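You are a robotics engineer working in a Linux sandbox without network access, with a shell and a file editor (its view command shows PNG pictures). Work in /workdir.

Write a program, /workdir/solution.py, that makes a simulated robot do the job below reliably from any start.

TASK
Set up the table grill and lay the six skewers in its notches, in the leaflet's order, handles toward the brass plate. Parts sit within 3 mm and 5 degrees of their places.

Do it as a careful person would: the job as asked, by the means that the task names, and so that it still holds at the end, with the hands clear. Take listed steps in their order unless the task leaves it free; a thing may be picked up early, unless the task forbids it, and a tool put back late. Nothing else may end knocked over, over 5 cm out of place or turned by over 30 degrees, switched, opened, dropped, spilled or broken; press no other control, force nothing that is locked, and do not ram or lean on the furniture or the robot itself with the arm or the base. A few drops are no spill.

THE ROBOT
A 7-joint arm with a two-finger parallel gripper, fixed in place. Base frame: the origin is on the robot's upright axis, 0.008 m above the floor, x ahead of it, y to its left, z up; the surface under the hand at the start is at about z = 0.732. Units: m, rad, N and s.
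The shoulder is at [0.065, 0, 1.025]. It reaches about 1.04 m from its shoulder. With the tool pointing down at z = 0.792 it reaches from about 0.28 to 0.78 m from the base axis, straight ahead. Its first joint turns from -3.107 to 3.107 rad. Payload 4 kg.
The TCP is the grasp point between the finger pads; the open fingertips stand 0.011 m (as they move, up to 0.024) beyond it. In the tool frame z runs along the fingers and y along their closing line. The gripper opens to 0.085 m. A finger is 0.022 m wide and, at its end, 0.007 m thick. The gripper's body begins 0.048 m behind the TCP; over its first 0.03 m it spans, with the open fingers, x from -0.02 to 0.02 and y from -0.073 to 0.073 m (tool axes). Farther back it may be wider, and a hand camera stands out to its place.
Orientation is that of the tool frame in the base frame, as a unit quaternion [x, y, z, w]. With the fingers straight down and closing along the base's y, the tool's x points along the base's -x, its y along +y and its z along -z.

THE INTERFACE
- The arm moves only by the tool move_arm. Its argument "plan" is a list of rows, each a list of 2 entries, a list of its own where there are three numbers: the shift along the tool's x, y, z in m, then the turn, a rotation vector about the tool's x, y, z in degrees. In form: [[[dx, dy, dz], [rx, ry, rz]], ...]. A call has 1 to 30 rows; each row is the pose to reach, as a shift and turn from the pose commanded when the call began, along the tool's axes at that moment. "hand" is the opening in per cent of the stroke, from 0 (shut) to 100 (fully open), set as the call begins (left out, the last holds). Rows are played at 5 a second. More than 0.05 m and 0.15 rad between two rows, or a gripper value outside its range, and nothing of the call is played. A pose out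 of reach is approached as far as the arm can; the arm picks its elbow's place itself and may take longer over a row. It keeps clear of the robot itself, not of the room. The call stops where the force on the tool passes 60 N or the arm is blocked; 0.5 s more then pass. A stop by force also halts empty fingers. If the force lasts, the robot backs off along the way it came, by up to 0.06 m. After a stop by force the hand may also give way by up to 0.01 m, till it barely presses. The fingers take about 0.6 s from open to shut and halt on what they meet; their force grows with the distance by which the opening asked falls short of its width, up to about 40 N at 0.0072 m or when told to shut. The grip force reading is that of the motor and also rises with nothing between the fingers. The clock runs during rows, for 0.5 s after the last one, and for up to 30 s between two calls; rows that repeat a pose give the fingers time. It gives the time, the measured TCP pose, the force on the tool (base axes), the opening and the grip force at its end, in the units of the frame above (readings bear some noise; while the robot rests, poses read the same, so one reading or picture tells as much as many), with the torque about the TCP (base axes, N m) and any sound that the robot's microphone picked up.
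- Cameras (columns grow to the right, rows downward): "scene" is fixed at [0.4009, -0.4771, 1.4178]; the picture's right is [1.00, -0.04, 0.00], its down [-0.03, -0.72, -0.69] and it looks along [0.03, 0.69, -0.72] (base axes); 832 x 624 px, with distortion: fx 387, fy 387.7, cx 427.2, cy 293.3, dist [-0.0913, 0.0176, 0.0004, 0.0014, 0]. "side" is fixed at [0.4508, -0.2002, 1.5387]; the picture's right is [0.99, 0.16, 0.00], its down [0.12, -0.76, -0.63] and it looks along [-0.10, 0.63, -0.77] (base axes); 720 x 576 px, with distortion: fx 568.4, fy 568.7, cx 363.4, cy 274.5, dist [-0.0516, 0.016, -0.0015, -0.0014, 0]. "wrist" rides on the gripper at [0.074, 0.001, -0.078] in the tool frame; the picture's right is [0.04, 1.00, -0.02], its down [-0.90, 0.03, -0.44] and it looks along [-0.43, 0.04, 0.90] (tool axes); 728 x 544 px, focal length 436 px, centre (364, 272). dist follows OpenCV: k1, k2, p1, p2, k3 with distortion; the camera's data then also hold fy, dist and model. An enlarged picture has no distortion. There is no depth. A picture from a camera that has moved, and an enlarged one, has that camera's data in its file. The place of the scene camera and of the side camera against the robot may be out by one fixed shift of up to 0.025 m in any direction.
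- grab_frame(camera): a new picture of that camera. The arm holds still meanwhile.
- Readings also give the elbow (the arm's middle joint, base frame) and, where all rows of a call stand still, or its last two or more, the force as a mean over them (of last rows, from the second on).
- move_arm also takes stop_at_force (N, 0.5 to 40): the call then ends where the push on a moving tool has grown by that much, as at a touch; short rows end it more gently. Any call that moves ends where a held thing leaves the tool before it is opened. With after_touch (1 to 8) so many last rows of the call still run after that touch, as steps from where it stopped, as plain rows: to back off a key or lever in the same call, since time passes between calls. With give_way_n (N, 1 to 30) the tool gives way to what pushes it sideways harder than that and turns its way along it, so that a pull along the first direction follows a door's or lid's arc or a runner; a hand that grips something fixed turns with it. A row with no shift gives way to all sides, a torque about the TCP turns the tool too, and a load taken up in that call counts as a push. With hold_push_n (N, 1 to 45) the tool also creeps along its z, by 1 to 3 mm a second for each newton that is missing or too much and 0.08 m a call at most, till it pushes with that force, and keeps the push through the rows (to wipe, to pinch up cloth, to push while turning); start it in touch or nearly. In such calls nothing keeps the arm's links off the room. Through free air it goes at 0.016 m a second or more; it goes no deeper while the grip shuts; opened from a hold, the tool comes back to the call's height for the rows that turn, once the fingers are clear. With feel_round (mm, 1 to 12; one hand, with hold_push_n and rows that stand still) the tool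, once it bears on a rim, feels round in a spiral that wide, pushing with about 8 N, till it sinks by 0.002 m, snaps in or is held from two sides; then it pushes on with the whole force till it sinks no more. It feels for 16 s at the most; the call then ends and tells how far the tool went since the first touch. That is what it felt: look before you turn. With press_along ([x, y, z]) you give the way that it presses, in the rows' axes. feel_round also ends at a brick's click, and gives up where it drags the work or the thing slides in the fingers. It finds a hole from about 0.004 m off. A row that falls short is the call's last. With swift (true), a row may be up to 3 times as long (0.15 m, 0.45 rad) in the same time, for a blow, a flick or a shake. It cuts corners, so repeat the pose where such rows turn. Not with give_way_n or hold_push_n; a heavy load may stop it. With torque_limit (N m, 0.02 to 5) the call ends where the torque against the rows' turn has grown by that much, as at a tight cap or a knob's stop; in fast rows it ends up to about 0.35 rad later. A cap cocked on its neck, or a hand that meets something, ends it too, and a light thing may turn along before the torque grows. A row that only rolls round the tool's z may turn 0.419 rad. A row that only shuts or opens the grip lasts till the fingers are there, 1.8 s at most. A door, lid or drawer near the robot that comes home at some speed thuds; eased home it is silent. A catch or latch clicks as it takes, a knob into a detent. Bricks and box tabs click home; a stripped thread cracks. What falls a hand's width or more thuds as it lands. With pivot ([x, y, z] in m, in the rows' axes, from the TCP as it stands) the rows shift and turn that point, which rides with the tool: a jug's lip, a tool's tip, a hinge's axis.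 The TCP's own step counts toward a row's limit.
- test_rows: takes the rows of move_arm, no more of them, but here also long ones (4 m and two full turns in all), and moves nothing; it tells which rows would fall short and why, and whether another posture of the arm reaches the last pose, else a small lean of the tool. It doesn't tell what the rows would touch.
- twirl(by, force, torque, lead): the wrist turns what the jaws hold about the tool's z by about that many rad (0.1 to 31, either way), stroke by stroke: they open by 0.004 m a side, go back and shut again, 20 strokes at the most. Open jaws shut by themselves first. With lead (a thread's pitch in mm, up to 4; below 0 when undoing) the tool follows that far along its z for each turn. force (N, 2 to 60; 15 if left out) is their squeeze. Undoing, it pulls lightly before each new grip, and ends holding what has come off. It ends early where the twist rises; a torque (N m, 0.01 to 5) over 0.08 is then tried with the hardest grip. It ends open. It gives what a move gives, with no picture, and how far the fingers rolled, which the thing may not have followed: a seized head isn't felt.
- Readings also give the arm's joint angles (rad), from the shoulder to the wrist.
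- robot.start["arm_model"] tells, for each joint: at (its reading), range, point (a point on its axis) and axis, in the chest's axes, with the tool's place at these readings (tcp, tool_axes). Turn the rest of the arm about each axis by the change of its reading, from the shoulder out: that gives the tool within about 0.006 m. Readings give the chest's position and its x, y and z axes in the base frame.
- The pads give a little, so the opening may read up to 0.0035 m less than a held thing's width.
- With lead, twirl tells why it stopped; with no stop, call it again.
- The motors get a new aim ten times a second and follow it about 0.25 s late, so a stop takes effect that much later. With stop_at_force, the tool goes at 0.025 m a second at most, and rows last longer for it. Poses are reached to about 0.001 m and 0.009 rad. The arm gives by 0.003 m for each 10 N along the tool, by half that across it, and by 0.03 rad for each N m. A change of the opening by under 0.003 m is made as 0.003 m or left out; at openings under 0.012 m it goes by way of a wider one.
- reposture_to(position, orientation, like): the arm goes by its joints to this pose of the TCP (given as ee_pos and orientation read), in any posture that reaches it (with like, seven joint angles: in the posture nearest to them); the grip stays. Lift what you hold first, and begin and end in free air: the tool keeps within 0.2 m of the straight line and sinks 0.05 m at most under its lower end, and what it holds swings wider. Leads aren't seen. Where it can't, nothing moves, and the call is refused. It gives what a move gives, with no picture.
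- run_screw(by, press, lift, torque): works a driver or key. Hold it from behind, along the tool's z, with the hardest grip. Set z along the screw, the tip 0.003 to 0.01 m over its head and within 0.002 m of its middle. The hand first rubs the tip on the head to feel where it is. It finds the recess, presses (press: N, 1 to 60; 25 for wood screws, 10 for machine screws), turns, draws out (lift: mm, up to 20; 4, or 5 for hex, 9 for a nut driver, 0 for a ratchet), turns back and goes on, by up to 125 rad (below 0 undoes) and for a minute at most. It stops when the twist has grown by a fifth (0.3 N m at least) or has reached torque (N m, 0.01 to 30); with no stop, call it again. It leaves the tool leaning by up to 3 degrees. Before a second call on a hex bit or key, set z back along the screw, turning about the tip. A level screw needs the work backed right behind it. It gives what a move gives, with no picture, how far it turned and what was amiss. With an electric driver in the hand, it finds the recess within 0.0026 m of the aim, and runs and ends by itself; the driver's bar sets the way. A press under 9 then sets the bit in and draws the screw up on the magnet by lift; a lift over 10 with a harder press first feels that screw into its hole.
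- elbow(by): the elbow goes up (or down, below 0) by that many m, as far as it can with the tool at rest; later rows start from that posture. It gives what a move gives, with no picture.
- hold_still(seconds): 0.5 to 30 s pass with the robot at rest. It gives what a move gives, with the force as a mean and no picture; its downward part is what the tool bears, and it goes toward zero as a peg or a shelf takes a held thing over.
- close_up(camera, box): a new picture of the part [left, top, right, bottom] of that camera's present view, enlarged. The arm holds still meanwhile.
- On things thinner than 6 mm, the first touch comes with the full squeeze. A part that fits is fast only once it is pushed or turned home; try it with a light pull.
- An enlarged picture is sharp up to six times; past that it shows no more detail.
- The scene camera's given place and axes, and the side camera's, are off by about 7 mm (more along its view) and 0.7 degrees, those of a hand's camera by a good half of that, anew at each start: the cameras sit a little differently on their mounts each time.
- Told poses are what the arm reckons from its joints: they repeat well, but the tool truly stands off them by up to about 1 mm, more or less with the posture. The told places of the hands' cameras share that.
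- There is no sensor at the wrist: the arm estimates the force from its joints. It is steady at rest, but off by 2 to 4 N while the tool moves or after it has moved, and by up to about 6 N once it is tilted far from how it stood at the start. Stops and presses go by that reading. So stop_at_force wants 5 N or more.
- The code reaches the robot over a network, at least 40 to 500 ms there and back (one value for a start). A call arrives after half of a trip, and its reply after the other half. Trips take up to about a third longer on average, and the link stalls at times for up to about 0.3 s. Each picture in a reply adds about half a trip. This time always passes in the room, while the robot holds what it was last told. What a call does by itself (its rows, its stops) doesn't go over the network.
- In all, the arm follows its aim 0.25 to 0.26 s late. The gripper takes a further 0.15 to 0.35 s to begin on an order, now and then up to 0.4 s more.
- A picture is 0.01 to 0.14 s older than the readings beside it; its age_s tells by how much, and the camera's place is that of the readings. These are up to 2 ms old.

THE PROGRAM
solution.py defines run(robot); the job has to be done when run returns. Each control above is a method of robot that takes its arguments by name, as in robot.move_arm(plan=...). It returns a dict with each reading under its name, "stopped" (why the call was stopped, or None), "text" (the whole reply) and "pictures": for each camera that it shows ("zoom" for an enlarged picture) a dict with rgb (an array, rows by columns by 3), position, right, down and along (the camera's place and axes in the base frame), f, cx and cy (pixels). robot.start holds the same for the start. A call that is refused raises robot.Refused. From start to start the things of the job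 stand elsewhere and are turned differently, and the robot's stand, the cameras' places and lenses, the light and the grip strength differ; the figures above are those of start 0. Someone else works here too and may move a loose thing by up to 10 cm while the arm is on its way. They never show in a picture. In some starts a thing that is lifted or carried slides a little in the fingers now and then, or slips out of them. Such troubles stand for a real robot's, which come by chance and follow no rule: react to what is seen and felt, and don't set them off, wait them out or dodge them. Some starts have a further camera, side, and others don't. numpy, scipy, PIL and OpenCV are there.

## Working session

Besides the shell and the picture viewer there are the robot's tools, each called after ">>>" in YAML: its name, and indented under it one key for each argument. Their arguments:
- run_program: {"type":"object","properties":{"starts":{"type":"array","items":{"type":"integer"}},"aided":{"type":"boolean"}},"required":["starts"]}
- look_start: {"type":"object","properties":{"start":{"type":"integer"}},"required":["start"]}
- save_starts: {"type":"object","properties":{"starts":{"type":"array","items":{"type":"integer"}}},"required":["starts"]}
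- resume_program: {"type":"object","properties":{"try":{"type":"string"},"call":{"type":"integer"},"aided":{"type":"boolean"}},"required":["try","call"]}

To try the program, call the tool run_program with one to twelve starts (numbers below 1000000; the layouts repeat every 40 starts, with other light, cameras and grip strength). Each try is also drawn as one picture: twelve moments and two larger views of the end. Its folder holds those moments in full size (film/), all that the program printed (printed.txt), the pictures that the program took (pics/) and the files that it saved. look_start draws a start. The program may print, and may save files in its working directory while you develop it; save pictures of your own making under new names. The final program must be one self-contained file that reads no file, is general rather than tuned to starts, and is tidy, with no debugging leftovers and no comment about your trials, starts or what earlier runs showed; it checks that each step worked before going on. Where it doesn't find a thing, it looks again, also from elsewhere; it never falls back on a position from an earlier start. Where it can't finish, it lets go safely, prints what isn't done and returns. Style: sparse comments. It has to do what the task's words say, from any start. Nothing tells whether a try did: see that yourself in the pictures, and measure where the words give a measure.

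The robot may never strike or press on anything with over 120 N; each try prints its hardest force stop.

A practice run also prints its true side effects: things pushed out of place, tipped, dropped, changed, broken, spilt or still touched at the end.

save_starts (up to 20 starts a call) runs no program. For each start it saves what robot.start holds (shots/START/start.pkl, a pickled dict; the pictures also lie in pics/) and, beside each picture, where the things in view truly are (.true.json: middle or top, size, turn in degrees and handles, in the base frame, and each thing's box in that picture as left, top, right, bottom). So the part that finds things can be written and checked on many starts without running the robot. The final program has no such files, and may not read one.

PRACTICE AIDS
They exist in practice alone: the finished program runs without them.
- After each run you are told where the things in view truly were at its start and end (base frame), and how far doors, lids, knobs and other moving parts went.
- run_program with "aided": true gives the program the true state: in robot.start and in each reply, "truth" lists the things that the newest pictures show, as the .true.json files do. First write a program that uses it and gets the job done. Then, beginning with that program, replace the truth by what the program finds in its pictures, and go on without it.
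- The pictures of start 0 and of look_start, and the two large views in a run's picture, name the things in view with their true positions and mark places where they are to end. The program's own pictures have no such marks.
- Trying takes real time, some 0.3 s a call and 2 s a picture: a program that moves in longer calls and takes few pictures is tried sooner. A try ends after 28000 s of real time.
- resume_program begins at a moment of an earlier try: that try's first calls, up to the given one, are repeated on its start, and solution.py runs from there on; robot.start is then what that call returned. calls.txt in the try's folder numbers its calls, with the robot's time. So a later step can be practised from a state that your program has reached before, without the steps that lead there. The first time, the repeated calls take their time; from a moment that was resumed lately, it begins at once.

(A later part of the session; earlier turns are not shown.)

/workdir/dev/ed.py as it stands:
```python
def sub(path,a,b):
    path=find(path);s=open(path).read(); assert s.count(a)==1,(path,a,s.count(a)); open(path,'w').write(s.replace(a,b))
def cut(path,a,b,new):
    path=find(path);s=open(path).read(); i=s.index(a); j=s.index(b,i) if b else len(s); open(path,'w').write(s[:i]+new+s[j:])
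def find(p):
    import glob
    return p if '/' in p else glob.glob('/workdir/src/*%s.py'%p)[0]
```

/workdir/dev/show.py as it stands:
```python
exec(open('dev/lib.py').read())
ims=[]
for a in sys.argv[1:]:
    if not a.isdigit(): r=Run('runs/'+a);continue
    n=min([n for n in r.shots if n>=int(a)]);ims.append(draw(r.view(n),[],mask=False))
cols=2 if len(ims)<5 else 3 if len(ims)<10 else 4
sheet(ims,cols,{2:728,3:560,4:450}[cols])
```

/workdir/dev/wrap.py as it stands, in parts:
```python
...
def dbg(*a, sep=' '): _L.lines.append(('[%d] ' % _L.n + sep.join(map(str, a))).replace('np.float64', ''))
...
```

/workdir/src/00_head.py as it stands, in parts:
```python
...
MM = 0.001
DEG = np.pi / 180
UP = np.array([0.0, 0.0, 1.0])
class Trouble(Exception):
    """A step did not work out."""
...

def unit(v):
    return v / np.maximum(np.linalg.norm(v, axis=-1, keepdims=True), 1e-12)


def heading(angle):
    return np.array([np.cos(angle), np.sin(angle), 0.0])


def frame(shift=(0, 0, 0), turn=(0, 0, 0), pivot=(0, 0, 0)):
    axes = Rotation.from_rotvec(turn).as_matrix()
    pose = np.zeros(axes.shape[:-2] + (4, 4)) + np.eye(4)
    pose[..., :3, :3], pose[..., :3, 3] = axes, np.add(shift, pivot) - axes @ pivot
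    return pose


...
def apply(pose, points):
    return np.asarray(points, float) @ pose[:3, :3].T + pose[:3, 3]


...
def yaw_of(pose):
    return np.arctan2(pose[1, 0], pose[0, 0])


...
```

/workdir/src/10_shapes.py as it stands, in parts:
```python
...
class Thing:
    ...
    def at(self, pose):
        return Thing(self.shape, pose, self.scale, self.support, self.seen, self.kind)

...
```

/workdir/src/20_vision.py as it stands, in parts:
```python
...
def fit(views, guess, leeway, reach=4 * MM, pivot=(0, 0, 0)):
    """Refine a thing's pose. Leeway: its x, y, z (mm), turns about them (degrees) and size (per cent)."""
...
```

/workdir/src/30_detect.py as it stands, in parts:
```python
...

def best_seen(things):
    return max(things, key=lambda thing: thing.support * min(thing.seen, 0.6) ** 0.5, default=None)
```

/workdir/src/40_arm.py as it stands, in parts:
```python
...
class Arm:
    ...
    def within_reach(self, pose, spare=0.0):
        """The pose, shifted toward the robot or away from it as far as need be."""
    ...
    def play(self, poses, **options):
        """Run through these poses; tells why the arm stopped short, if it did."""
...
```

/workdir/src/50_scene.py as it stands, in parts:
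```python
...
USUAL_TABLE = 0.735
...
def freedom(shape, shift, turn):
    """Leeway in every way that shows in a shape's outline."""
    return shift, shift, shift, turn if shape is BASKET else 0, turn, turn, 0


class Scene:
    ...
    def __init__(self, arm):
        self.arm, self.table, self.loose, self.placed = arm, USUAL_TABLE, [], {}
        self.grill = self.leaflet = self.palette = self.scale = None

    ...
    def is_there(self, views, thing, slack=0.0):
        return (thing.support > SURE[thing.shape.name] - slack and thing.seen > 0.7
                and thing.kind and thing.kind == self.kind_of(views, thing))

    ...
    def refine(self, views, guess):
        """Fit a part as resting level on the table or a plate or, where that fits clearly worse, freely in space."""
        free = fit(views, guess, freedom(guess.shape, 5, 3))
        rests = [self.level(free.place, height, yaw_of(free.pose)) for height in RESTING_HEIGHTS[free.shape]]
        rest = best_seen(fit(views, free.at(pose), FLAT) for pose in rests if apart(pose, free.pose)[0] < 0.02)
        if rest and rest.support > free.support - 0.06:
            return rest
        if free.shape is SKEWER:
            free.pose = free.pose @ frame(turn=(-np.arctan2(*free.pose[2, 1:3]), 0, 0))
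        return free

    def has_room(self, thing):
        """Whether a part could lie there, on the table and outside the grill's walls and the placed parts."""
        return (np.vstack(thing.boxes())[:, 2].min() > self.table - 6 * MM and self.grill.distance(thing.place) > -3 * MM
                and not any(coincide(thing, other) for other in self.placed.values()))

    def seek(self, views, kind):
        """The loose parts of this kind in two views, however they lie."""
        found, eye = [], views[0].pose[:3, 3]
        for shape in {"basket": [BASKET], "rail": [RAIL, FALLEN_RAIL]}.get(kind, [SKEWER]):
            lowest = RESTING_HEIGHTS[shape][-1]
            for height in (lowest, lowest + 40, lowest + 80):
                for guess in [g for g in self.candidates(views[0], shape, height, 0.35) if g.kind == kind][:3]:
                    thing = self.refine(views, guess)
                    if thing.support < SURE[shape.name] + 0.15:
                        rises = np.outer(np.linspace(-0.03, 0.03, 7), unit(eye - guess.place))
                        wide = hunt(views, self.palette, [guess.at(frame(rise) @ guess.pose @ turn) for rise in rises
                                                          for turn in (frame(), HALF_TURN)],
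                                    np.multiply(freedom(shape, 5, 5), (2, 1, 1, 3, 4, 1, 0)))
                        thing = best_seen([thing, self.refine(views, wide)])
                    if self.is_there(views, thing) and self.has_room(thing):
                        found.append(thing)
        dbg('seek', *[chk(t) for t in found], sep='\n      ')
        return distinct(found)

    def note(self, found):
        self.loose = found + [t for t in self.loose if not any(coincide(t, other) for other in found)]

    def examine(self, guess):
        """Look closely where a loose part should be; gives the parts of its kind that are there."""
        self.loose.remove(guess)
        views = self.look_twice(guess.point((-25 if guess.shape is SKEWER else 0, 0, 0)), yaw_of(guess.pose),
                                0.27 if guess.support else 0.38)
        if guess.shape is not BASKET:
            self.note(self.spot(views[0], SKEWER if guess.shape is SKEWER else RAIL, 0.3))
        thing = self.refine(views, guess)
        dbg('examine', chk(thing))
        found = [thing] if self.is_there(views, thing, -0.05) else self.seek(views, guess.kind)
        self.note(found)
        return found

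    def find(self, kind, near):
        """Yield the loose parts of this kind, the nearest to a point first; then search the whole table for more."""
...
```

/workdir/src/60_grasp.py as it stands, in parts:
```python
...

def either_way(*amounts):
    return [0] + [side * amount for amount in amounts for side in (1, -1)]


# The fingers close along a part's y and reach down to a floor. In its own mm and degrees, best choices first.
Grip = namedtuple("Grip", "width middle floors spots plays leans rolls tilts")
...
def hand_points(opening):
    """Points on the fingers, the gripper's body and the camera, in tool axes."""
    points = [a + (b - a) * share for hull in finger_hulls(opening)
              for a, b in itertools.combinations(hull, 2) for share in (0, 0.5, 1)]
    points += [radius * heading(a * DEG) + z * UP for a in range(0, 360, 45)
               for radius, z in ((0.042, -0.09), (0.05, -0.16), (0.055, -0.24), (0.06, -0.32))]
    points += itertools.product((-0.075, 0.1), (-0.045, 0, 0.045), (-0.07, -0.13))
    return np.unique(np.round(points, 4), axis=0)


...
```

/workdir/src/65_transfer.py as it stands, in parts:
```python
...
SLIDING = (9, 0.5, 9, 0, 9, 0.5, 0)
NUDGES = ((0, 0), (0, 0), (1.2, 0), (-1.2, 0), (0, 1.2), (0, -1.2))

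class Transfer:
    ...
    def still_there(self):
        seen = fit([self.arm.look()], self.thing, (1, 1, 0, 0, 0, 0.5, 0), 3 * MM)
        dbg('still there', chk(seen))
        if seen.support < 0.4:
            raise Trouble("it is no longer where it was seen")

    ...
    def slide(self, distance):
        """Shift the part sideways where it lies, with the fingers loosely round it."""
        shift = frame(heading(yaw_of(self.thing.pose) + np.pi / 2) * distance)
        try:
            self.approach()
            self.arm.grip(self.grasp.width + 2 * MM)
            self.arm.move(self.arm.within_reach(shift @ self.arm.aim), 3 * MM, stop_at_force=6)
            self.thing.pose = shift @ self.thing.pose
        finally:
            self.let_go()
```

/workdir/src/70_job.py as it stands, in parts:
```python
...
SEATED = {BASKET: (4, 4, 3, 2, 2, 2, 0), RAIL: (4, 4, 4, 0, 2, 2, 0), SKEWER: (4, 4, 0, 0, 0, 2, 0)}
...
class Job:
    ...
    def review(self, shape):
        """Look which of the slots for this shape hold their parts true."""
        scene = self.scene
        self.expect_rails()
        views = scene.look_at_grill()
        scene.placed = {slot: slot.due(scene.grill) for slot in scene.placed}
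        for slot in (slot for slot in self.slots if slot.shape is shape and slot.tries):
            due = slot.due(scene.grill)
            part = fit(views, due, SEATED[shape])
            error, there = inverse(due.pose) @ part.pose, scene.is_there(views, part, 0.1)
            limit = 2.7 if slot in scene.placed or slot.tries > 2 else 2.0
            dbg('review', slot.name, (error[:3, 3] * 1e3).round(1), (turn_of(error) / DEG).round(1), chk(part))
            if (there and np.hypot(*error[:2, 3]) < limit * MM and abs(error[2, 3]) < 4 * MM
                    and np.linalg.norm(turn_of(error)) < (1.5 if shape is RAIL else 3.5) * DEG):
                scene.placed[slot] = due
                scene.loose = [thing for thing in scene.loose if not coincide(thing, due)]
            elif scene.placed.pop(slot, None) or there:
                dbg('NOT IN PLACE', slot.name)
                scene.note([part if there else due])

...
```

View /workdir/view/a.jpg

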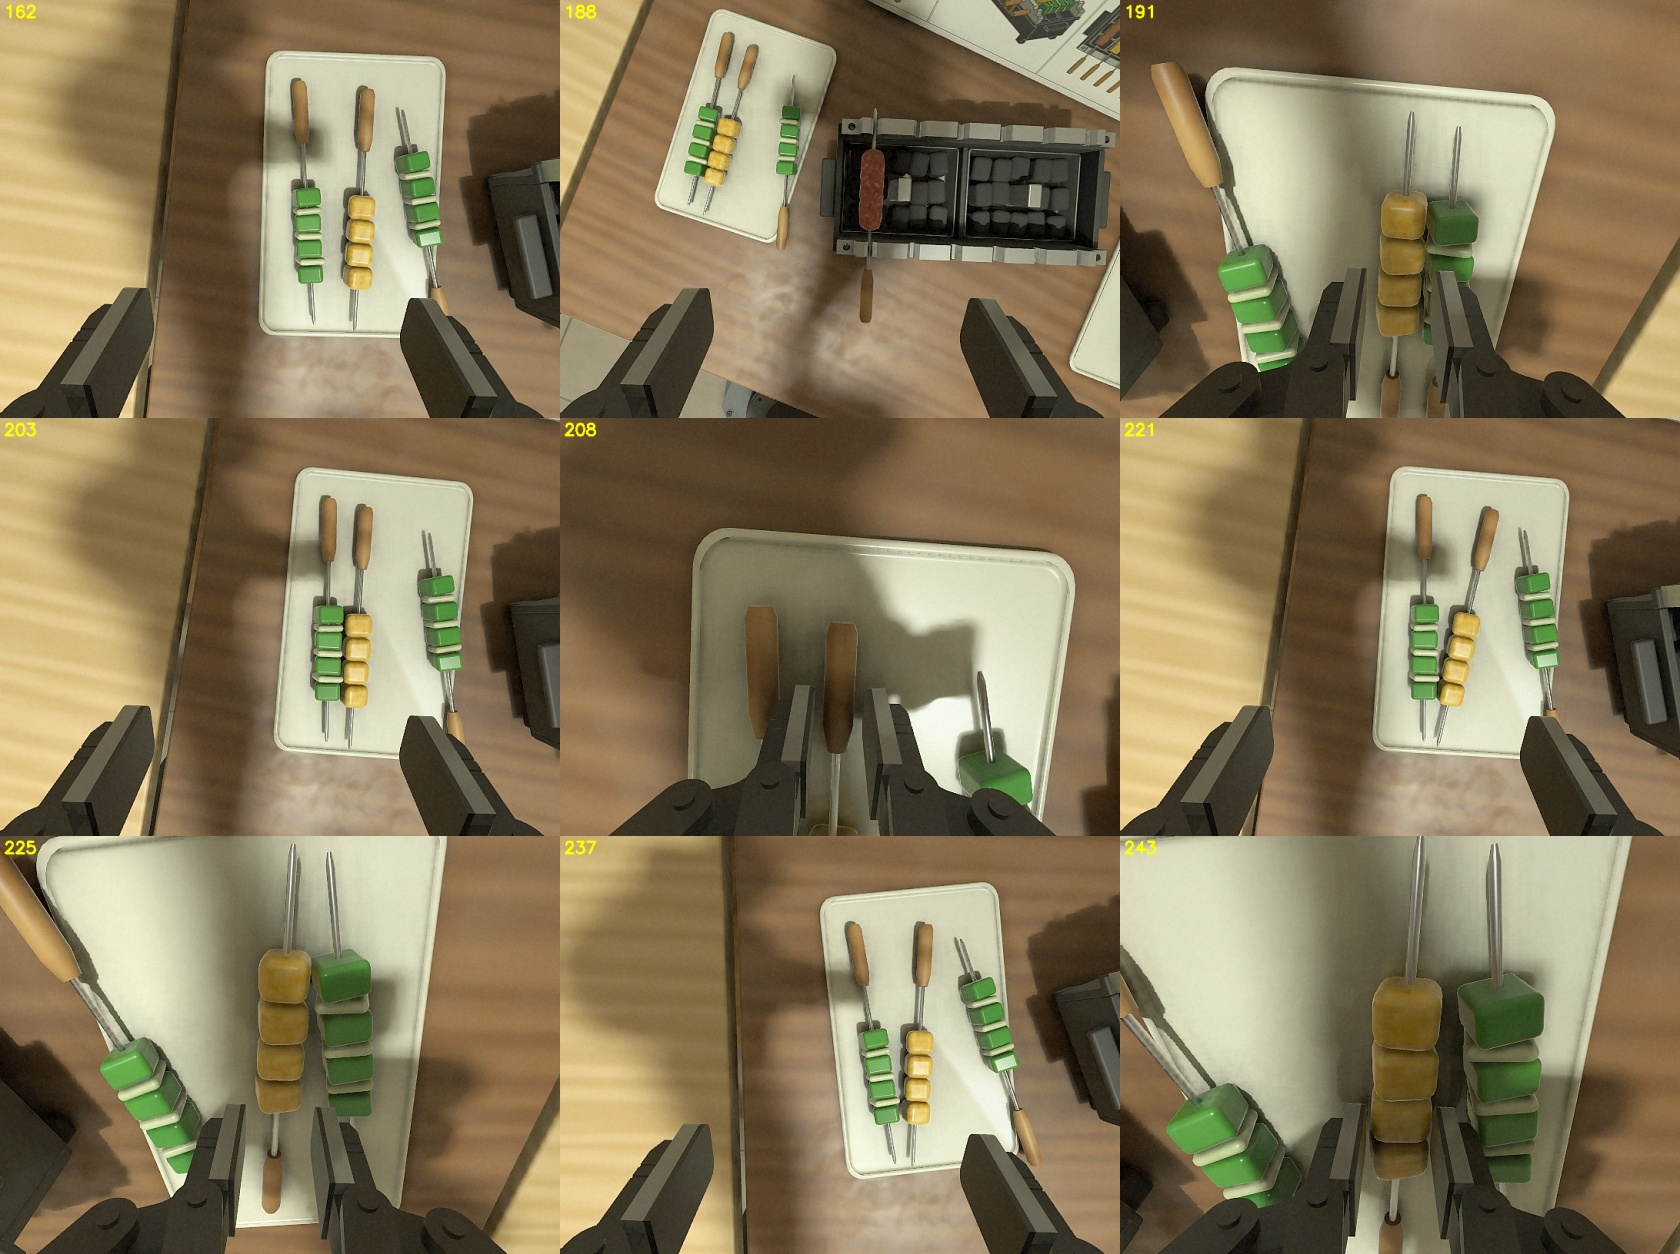

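```bash
cd /workdir && cut -c1-150 runs/019_start49/dbg.txt | sed -n '1,4p;14,75p'; grep 'still there' runs/019_start49/dbg.txt | awk '{print $1,$4,$5,$6}' | tr '\n' ';'; python3 dev/show.py 019_start49 12 37 51 91 105 140
```

```text
[3] grill [((0.59), (0.88), (1.0)), ((0.47), (0.58), (1.0)), ((0.41), (0.48), (1.0))]
[23] calib 383 [-4.7 -4.3  1.   2.9 -4.7 -1.5  3.2] [(0.47), (0.87), (0.87), (0.34)] grill s0.85 v1.00 err[ 0.2 -0.1 -1.   0.1]
[23] brass 0.0 1.0 [0.01 0.04 0.1  0.14]
[23] loose
      pepper s0.71 v1.00 err[-1.   0.  -1.2 -0.1]
[23] leaflet [(0.35), (0.68), (0.6), (0.22)] 0.9253987778291772 0.4066347278667389 ['mcpNNN', 'mcpmcp', 'mcpmcp', 'NNNNNN']
[28] examine basket s0.94 v1.00 err[ 0.4 -1.1  0.5 -0.1]
[28] == basket 1  basket s0.94 v1.00 err[ 0.4 -1.1  0.5 -0.1]
[28] grasp cost 0.2 yaw 0 [0. 0.] [ 0.  0. 52.] 35
[31] still there basket s0.91 v0.83 err[ 1.  -1.1  0.5 -0.1]
[33] still there basket s0.86 v0.76 err[ 1.  -1.3  0.5 -0. ]
[34] width 0.0128 24.8 [-0.  -0.1 -0.1]
[37] in hand [ 0.6 -0.5  0.5] [-0.1  0.2  0.1] basket s0.87 v0.67 err[ 1.2 -0.3  2.2  0.4] tilt1 25.1
[37] check grill grill s0.86 v0.50 err[ 0.3 -0.2 -1.   0.2]
[40] in hand [0.5 0.1 0.2] [ 0.  -1.7 -0.1] basket s0.86 v0.67 err[2.5 0.1 1.9 0.3] 24.9
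[42] STOP stopped in row 20: the force on the tool changed by as much as was ask ['carry', 'lower', 'move', 'play']
[42] down [[0.3, -0.2, 2.2], [0.3, -0.2, 3.1]] slant 2
[42] gap 3.1
[49] grill grill s0.88 v1.00 err[ 0.1 -0.2 -1.   0.1]
[49] review basket 1 [ 0.2 -0.6  0.4] [-0.6  1.6 -0. ] basket s0.91 v1.00 err[ 1.   0.1 -0.4  0.1]
[53] examine basket s0.96 v1.00 err[-0.3  0.4  0.  -0. ]
[53] == basket 2  basket s0.96 v1.00 err[-0.3  0.4  0.  -0. ]
[53] grasp cost 0.2 yaw 0 [0. 0.] [ 0.  0. 52.] 35
[56] still there basket s0.88 v0.84 err[-0.2  0.6  0.  -0.1]
[58] still there basket s0.78 v0.78 err[-0.1  0.8  0.   0. ]
[59] width 0.0128 24.7 [ 0.3 -0.5  3. ]
[62] SLID? 0.72 0.7
[62] in hand [0.8 0.7 1.7] [ 0.  -1.  -0.2] basket s0.72 v0.67 err[-1.3 -0.7  3.  -0.1] 24.9
[62] check grill grill s0.79 v0.32 err[ 0.6 -0.3 -1.  -0.3]
[65] in hand [-0.2 -0.6 -1. ] [-0.   0.1  0.2] basket s0.91 v0.67 err[-0.6 -0.   1.9  0.1] tilt1 24.4
[67] STOP stopped in row 19: the force on the tool changed by as much as was ask ['carry', 'lower', 'move', 'play']
[67] down [[0.7, -0.2, 8.8], [0.7, -0.2, 8.0]] slant 1
[67] gap 8.8
[71] SLID? 0.69 0.92
[71] in hand [ 0.2 -0.6 -6.6] [-0.  -0.3 -0.1] basket s0.92 v0.70 err[-1.2  0.1  1.3  0.1] 24.5
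[74] down [[0.3, -0.5, 1.6], [0.2, -0.5, 1.8]] slant 1
[74] gap 1.8
[81] grill grill s0.90 v1.00 err[-0.1 -0.1 -1.   0.1]
[81] review basket 1 [ 0.2 -0.6  0.3] [-0.4  1.4  0. ] basket s0.93 v1.00 err[ 0.9 -0.1 -0.5  0.1]
[81] review basket 2 [-0.3 -0.3  0.9] [0.5 1.5 0. ] basket s0.90 v1.00 err[-1.3  0.4  0.1  0.1]
[85] examine rail s0.83 v1.00 err[ 0.5  1.2 -1.   0.3]
[85] == rail 1  rail s0.83 v1.00 err[ 0.5  1.2 -1.   0.3]
[85] grasp cost 0.3 yaw 0 [-6.  0.] [ 2.  0. 29.] 33
[88] still there rail s0.40 v0.77 err[ 0.8 -0.5 -1.   0.2]
[90] still there rail s0.55 v0.44 err[ 0.9 -1.7 -1.   0.3]
[91] width 0.0128 24.6 [1.2 0.5 0.1]
[94] SLID? 0.64 0.52
[94] in hand [1.4 0.2 1.2] [ 0.  -1.1 -0.4] rail s0.64 v0.27 err[83.4  0.1  2.3  0. ] 24.9
[94] check grill grill s0.87 v0.51 err[ 0.1 -0.1 -1.   0.1]
[97] in hand [ 0.2 -0.4  0.1] [0.  0.3 0.4] rail s0.77 v0.27 err[83.3  0.1  6.1 -0.3] tilt1 24.8
[101] STOP stopped in row 6: the force on the tool changed by as much as was aske ['carry', 'lower', 'move', 'play']
[101] down [[0.2, -0.4, 3.9], [0.2, -0.0, 3.9]] slant 7
[102] SLID? 0.61 0.52
[102] in hand [3.6 0.3 3. ] [-0.  -1.7 -0.5] rail s0.61 v0.26 err[79.   0.6  6.4 -0.3] tilt4 25.1
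[102] gap 10.6
[106] SLID? 0.72 0.43
[106] in hand [0.6 0.1 0.3] [ 0.  -0.8  0.2] rail s0.72 v0.26 err[78.9 -0.6  4.5 -0.7] tilt2 24.6
[111] STOP stopped in row 6: the force on the tool changed by as much as was aske ['carry', 'lower', 'move', 'play']
[111] down [[0.2, 0.2, 5.5], [0.2, -0.8, 8.0]] slant 9
[112] SLID? 0.65 0.74
[112] in hand [1.3 0.2 1.4] [-0.  -0.6 -0.3] rail s0.65 v0.26 err[77.   0.4  7.7 -0.4] tilt4 24.8
[112] gap 10.7
[116] SLID? 0.67 0.81
[116] in hand [-7.   0.  -5.2] [ -0.  -35.3   0. ] rail s0.81 v0.30 err[79.4 -0.3  2.5 -0.8] tilt2 24.7
[121] TROUBLE it cannot be set down as it is held
[126] grill grill s0.88 v1.00 err[ 0.1 -0.2 -1.   0.1]
[31] basket s0.91 v0.83;[33] basket s0.86 v0.76;[56] basket s0.88 v0.84;[58] basket s0.78 v0.78;[88] rail s0.40 v0.77;[90] rail s0.55 v0.44;[133] rail s0.72 v0.77;[135] rail s0.80 v0.41;[162] rail s0.72 v0.76;[164] rail s0.83 v0.42;[191] mince s0.78 v0.80;[193] mince s0.72 v0.79;[220] chicken s0.77 v0.80;[222] chicken s0.73 v0.76;[248] pepper s0.61 v1.00;[250] pepper s0.50 v0.65;[274] mince s0.70 v0.78;[276] mince s0.69 v0.72;[307] chicken s0.75 v0.78;[309] chicken s0.69 v0.73;[333] pepper s0.66 v0.80;[335] pepper s0.64 v0.75;
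```

View /workdir/view/a.jpg

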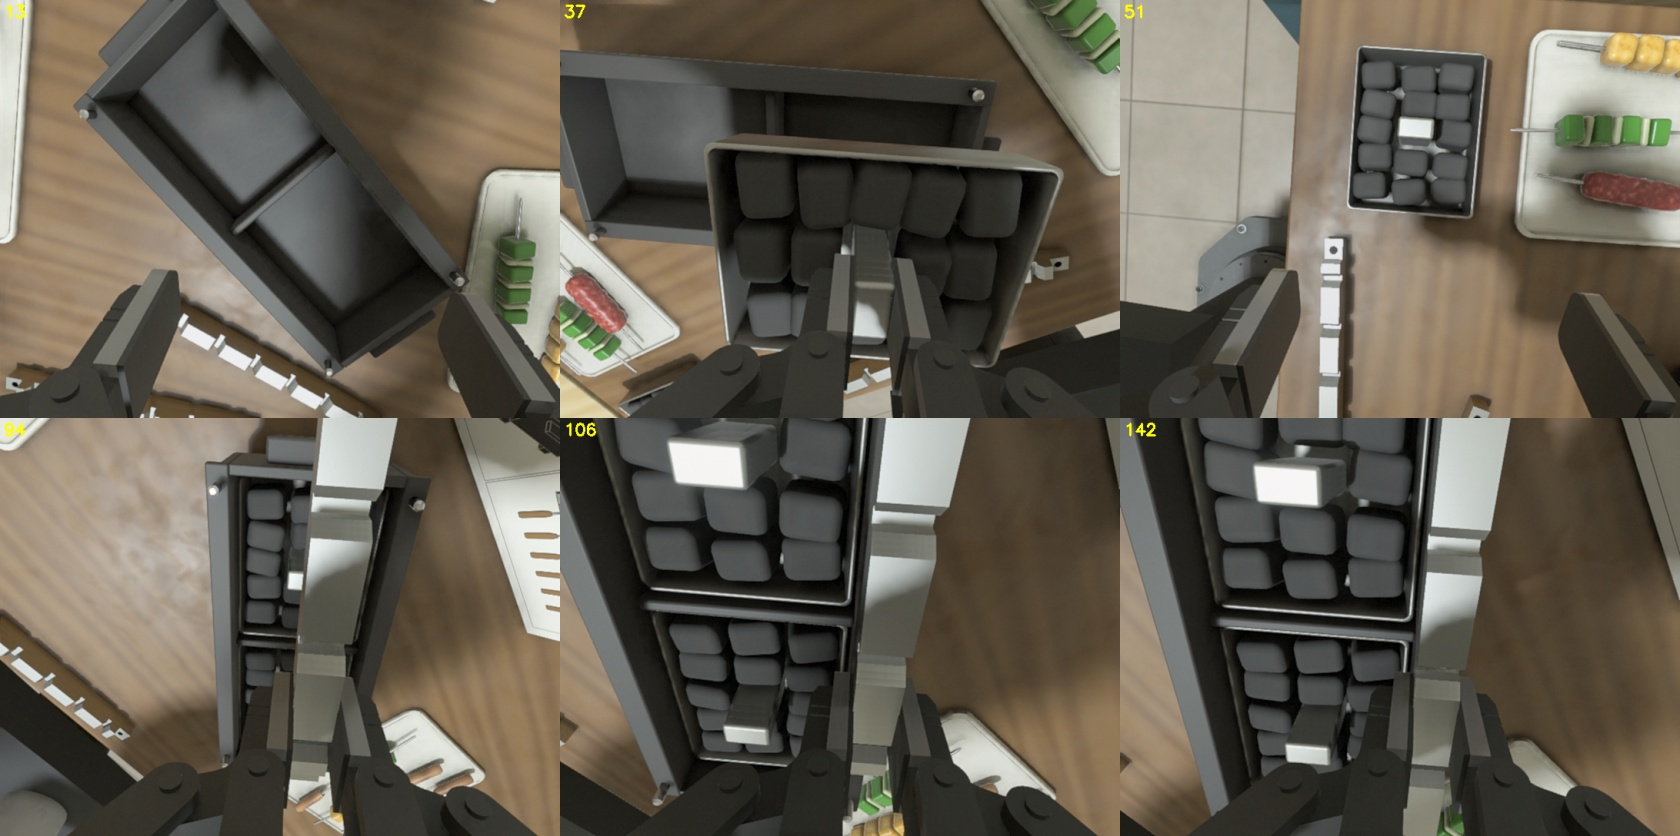

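```bash
cd /workdir && cat > dev/dist.py <<'E'
import re,sys,glob,numpy as np,collections
D=collections.defaultdict(list)
for a in sys.argv[1:]:
  for f in glob.glob('runs/%s*/dbg.txt'%a):
    for l in open(f):
        m=re.match(r'\[(\d+)\] (still there|in hand|check grill|examine|review|grill)\b.*?(\w+) s(\d\.\d\d) v(\d\.\d\d)',l)
        if m: D[m[2],m[3]].append((float(m[4]),f[14:-8]+':'+m[1]))
for k in sorted(D):
    v=sorted(D[k]);print(*k,len(v),'med %.2f'%v[len(v)//2][0],' '.join('%.2f(%s)'%x for x in v[:6]))
E
python3 dev/dist.py 019
```

```text
check grill grill 74 med 0.85 0.65(49:254) 0.67(49:313) 0.69(49:286) 0.69(49:339) 0.71(54:202) 0.71(54:254)
examine basket 18 med 0.94 0.23(58:77) 0.90(51:52) 0.91(45:52) 0.92(43:57) 0.92(58:102) 0.93(42:27)
examine chicken 18 med 0.75 0.38(51:188) 0.40(51:221) 0.65(49:304) 0.72(54:270) 0.73(49:217) 0.73(54:193)
examine mince 15 med 0.73 0.37(54:163) 0.70(43:143) 0.70(49:188) 0.70(49:271) 0.71(45:214) 0.71(54:245)
examine pepper 16 med 0.74 0.36(54:218) 0.70(43:282) 0.71(45:185) 0.71(49:245) 0.72(42:198) 0.72(58:319)
examine rail 16 med 0.86 0.27(49:130) 0.77(43:114) 0.77(72:82) 0.79(43:85) 0.81(49:159) 0.82(54:109)
grill grill 85 med 0.85 0.71(49:184) 0.71(49:300) 0.71(49:326) 0.73(49:241) 0.73(49:267) 0.74(49:213)
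in hand basket 33 med 0.89 0.72(49:62) 0.80(51:61) 0.82(54:37) 0.83(42:39) 0.84(72:40) 0.85(42:36)
in hand chicken 28 med 0.82 0.71(54:282) 0.72(42:182) 0.73(54:279) 0.74(51:338) 0.76(42:267) 0.77(43:263)
in hand mince 28 med 0.82 0.62(49:286) 0.77(42:237) 0.77(49:289) 0.78(51:303) 0.78(54:257) 0.79(42:154)
in hand pepper 28 med 0.74 0.64(49:257) 0.67(49:254) 0.68(45:198) 0.68(49:339) 0.68(51:362) 0.69(49:342)
in hand rail 53 med 0.91 0.61(49:102) 0.64(49:94) 0.65(49:112) 0.72(49:106) 0.73(51:87) 0.73(51:90)
review basket 28 med 0.90 0.33(58:98) 0.34(58:73) 0.87(43:81) 0.87(45:74) 0.88(43:53) 0.88(45:74)
review chicken 57 med 0.69 0.46(51:184) 0.46(51:217) 0.48(51:199) 0.48(51:233) 0.61(43:225) 0.61(43:278)
review mince 72 med 0.73 0.42(54:159) 0.60(54:189) 0.60(54:214) 0.62(54:266) 0.62(54:320) 0.63(54:241)
review pepper 39 med 0.67 0.38(42:301) 0.40(42:325) 0.52(54:320) 0.64(43:225) 0.64(43:306) 0.65(43:306)
review rail 27 med 0.86 0.34(72:177) 0.35(72:141) 0.44(49:126) 0.76(49:184) 0.79(49:184) 0.81(49:155)
still there basket 36 med 0.86 0.60(43:34) 0.62(45:57) 0.63(58:107) 0.64(58:82) 0.69(45:55) 0.74(42:57)
still there chicken 34 med 0.75 0.68(42:178) 0.68(43:259) 0.69(49:309) 0.69(54:273) 0.69(54:275) 0.70(42:176)
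still there mince 30 med 0.72 0.65(42:148) 0.66(43:146) 0.67(42:233) 0.68(51:294) 0.69(43:148) 0.69(49:276)
still there pepper 32 med 0.67 0.50(49:250) 0.56(58:325) 0.60(51:269) 0.60(54:224) 0.61(42:286) 0.61(49:248)
still there rail 32 med 0.83 0.40(49:88) 0.55(49:90) 0.71(51:82) 0.72(49:133) 0.72(49:162) 0.72(54:112)
```

```bash
cd /workdir && python3 - <<'E'
exec(open('dev/ed.py').read())
sub('detect','''def best_seen(things):
    return max(things, key=lambda thing: thing.support * min(thing.seen, 0.6) ** 0.5, default=None)
''','''def best_seen(things):
    return max(things, key=lambda thing: thing.support * min(thing.seen, 0.6) ** 0.5, default=None)


def fit_lengthwise(views, guess, leeway):
    """Few edges tell where a long part lies along its length, so the fit begins at several places."""
    return best_seen(fit(views, guess.at(guess.pose @ frame((x * MM, 0, 0))), leeway) for x in either_way(4, 8, 12))
''')
sub('grasp','''def either_way(*amounts):
    return [0] + [side * amount for amount in amounts for side in (1, -1)]


''','')
sub('head','''def unit(v):''','''def either_way(*amounts):
    return [0] + [side * amount for amount in amounts for side in (1, -1)]


def unit(v):''')
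sub('scene','free = fit(views, guess, freedom(guess.shape, 5, 3))','free = fit_lengthwise(views, guess, freedom(guess.shape, 5, 3))')
sub('job','part = fit(views, due, SEATED[shape])','part = fit_lengthwise(views, due, SEATED[shape])')
sub('grasp','for share in (0, 0.5, 1)]','for share in np.linspace(0, 1, 5)]')
sub('transfer','''NUDGES =''','''STILL_THERE = {"skewer": 0.42, "basket": 0.45, "rail": 0.6}
NUDGES =''')
sub('transfer','''        if seen.support < 0.4:
            raise Trouble("it is no''','''        if seen.support < STILL_THERE[seen.shape.name]:
            raise Trouble("it is no''')
sub('transfer','''        """Shift the part sideways where it lies, with the fingers loosely round it."""
        shift = frame(heading(yaw_of(self.thing.pose) + np.pi / 2) * distance)
''','''        """Shift the part sideways where it lies; the fingers stand loosely round it and turn to take up their play."""
        shift = frame(heading(yaw_of(self.thing.pose) + np.pi / 2) * distance)
        turn = frame(turn=UP * np.sign(distance) * 12 * DEG, pivot=apply(self.thing.pose, self.grasp.pivot))
''')
sub('transfer','self.arm.within_reach(shift @ self.arm.aim)','self.arm.within_reach(shift @ turn @ self.arm.aim)')
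sub('scene','''        self.arm, self.table, self.loose, self.placed = arm, USUAL_TABLE, [], {}
''','''        self.arm, self.table, self.loose, self.placed, self.slack = arm, USUAL_TABLE, [], {}, 0.0
''')
sub('scene','if self.is_there(views, thing) and self.has_room(thing):','if self.is_there(views, thing, self.slack) and self.has_room(thing):')
sub('scene','''            self.note(found)
            yield from sorted(found, key=nearness)
''','''            self.note(found)
            yield from sorted(found, key=nearness)
        self.slack = 0.08
''')
E
cat dev/build.sh; cat dev/t_plan.py | head -40; time python3 dev/t_plan.py 2>&1 | tail -45 | cut -c1-170
```

```text
#!/bin/bash
cd /workdir
if [ "$1" = final ]; then cat src/*.py | grep -v '^\s*dbg(' > solution.py; else cat src/*.py dev/wrap.py > solution.py; fi
python -m pyflakes solution.py 2>/dev/null; python -c "import ast;ast.parse(open('solution.py').read())"
__name__='x';exec(open('dev/lay.py').read())
class R: pass
last=[]
def dbg(*a): last[:]=a
def setup(i):
    r=R();r.start=pickle.load(open('shots/%d/start.pkl'%i,'rb'));job=Job(r);sc=job.scene;arm=job.arm
    T=layout(i);g=[t for t in T if t['name']=='table grill'][0];k=g['size'][0]/0.3;sc.table=g['foot_top_z'][0];sc.scale=k
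    th=truth_things(T,k)
    for t in th: t.support=1
    sc.grill=[t for t in th if t.shape is GRILL][0];sc.loose=[t for t in th if t.shape is not GRILL]
    az=arm.polar(sc.grill.place)[1]
    sc.leaflet=Thing(LEAFLET,frame(sc.grill.place+0.2*heading(az)+0.14*UP,UP*(az-np.pi/2))@frame(turn=(60*DEG,0,0))@frame((0.135,-0.082,0)),0.41)
    arm.unfold=lambda:None;sc.survey=lambda:['mince','chicken','pepper']*2
    job.prepare();return job
def tryit(job,t,grip,slot):
    sc=job.scene;due=slot.due(sc.grill).pose;e=slot.entry*MM*sc.scale
    g,goal=choose_grasp(sc,t,grip,[due@frame(turn=UP*a*DEG) for a in range(0,360,t.shape.turns)],e)
    if not g: return 'FAIL'
    tool=choose_tilt(job.arm,g,goal,e,sc.obstacles(t))[1]
    if g.cost>17:
        for P in (t.pose@g.hold,tool):
            o=min(sc.obstacles(t),key=lambda o:o.distance(apply(P,hand_points(g.opening))).min());d=o.distance(apply(P,hand_points(g.opening)))
            print('    ',slot.name,o.kind,'%.1f'%(d.min()*1e3),hand_points(g.opening)[d.argmin()],'strain %.1f'%strain(job.arm,P))
    allg.append((t.kind,g.cost,np.arcsin(-g.hold[0,2])/DEG,(g.opening-g.width)*1e3,g.pivot[0]*1e3,np.arcsin(g.hold[1,2])/DEG))
    return '%s:%.0f/%.0f/%.0f'%(t.kind[0],g.cost,np.arcsin(-g.hold[0,2])/DEG,np.arccos(min(1,(tool@inverse(g.settled))[2,2]))/DEG)
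allg=[]
for i in map(int,sys.argv[1:]) if sys.argv[1:] else range(40):
    job=setup(i);sc=job.scene;out=[];t0=time.time()
    for t in sc.loose:
        if os.environ.get('FLIP') and t.shape is SKEWER and t.pose[:3,0]@t.place>0: t.pose=t.pose@frame(turn=UP*np.pi,pivot=(-0.0255*sc.scale,0,0))
    for slot in job.slots:
        t=min((t for t in sc.loose if t.kind==slot.kind),key=lambda t:np.linalg.norm(t.place-slot.due(sc.grill).pose[:3,3]))
        if slot.name=='rail 2':
            lying = Slot("tabs", FALLEN_RAIL, "rail", (0, 0, FLOOR + TAB_TOP + 7), 90 - 90 * -job.far_side, 5)
            u=Thing(RAIL,lying.due(sc.grill).pose@frame((0, -13 * MM * sc.scale, 0), (-np.pi / 2, 0, 0)),sc.scale)
            out.append('['+tryit(job,u,CORNER_GRIP,Slot("tabs", RAIL, "rail", (0, 0, FLOOR + TAB_TOP), 0, 5))+']')
        out.append(tryit(job,t,GRIPS[t.shape],slot));sc.loose.remove(t);sc.placed[slot]=t.at(slot.due(sc.grill).pose)
    if any('FAIL' in o or int(o.split(':')[1].split('/')[0])>13 for o in out): print(i,'%.0fs'%(time.time()-t0),' '.join(o for o in out if 'FAIL' in o or int(o.split(':')[1].split('/')[0])>13))
A=np.array([g[1:] for g in allg if g[0] in PINCH]);print(np.percentile(A,[0,10,50,90,100],axis=0).round(1).T)
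     skewer 1 (mince) pepper 1.1 [-0.012   0.0253  0.0045] strain 4.4
     skewer 1 (mince) grill 13.3 [0.012  0.0218 0.025 ] strain 1.2
14 8s m:26/-6/3
17 12s r:14/-0/4
18 12s r:14/-0/4
[[  0.    1.5   3.7   5.5  26.1]
 [-18.   -6.   -0.    6.   12. ]
 [  4.5   4.5   4.5   8.    8. ]
 [-24.1 -12.1 -11.4 -11.1  12.1]
 [-14.    0.    0.    0.    7. ]]
real	5m33.245s
user	5m31.386s
sys	0m0.170s
```

```bash
cd /workdir && grep -n "fit_lengthwise\|STILL_THERE\|self.slack" src/*.py | cut -c1-140 && dev/build.sh && cp -r src old/src_020 && ls runs/019_start42 && cat runs/019_start42/printed.txt | tail -5 && ls runs/019_start42/pics | tail -4 && ls runs/019_start42/film
```

```text
src/30_detect.py:137:def fit_lengthwise(views, guess, leeway):
src/50_scene.py:47:        self.arm, self.table, self.loose, self.placed, self.slack = arm, USUAL_TABLE, [], {}, 0.0
src/50_scene.py:209:        free = fit_lengthwise(views, guess, freedom(guess.shape, 5, 3))
src/50_scene.py:237:                    if self.is_there(views, thing, self.slack) and self.has_room(thing):
src/50_scene.py:274:        self.slack = 0.08
src/65_transfer.py:8:STILL_THERE = {"skewer": 0.42, "basket": 0.45, "rail": 0.6}
src/65_transfer.py:22:        if seen.support < STILL_THERE[seen.shape.name]:
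src/70_job.py:99:            part = fit_lengthwise(views, due, SEATED[shape])
calls.txt
corr.npy
dbg.txt
film
film.png
log.pkl
pics
printed.txt
solution.py
skewer 6 (pepper): it slipped out of the fingers.
skewer 6 (pepper): it slipped out of the fingers.
The grill is set up and the six skewers lie in its notches.
real 629 s, cpu 30 s, 355 calls
394_wrist.json
394_wrist.png
396_wrist.json
396_wrist.png
00_0s.png
01_25s.png
02_70s.png
03_94s.png
04_120s.png
05_152s.png
06_179s.png
07_222s.png
08_275s.png
09_340s.png
10_424s.png
11_521s.png
```

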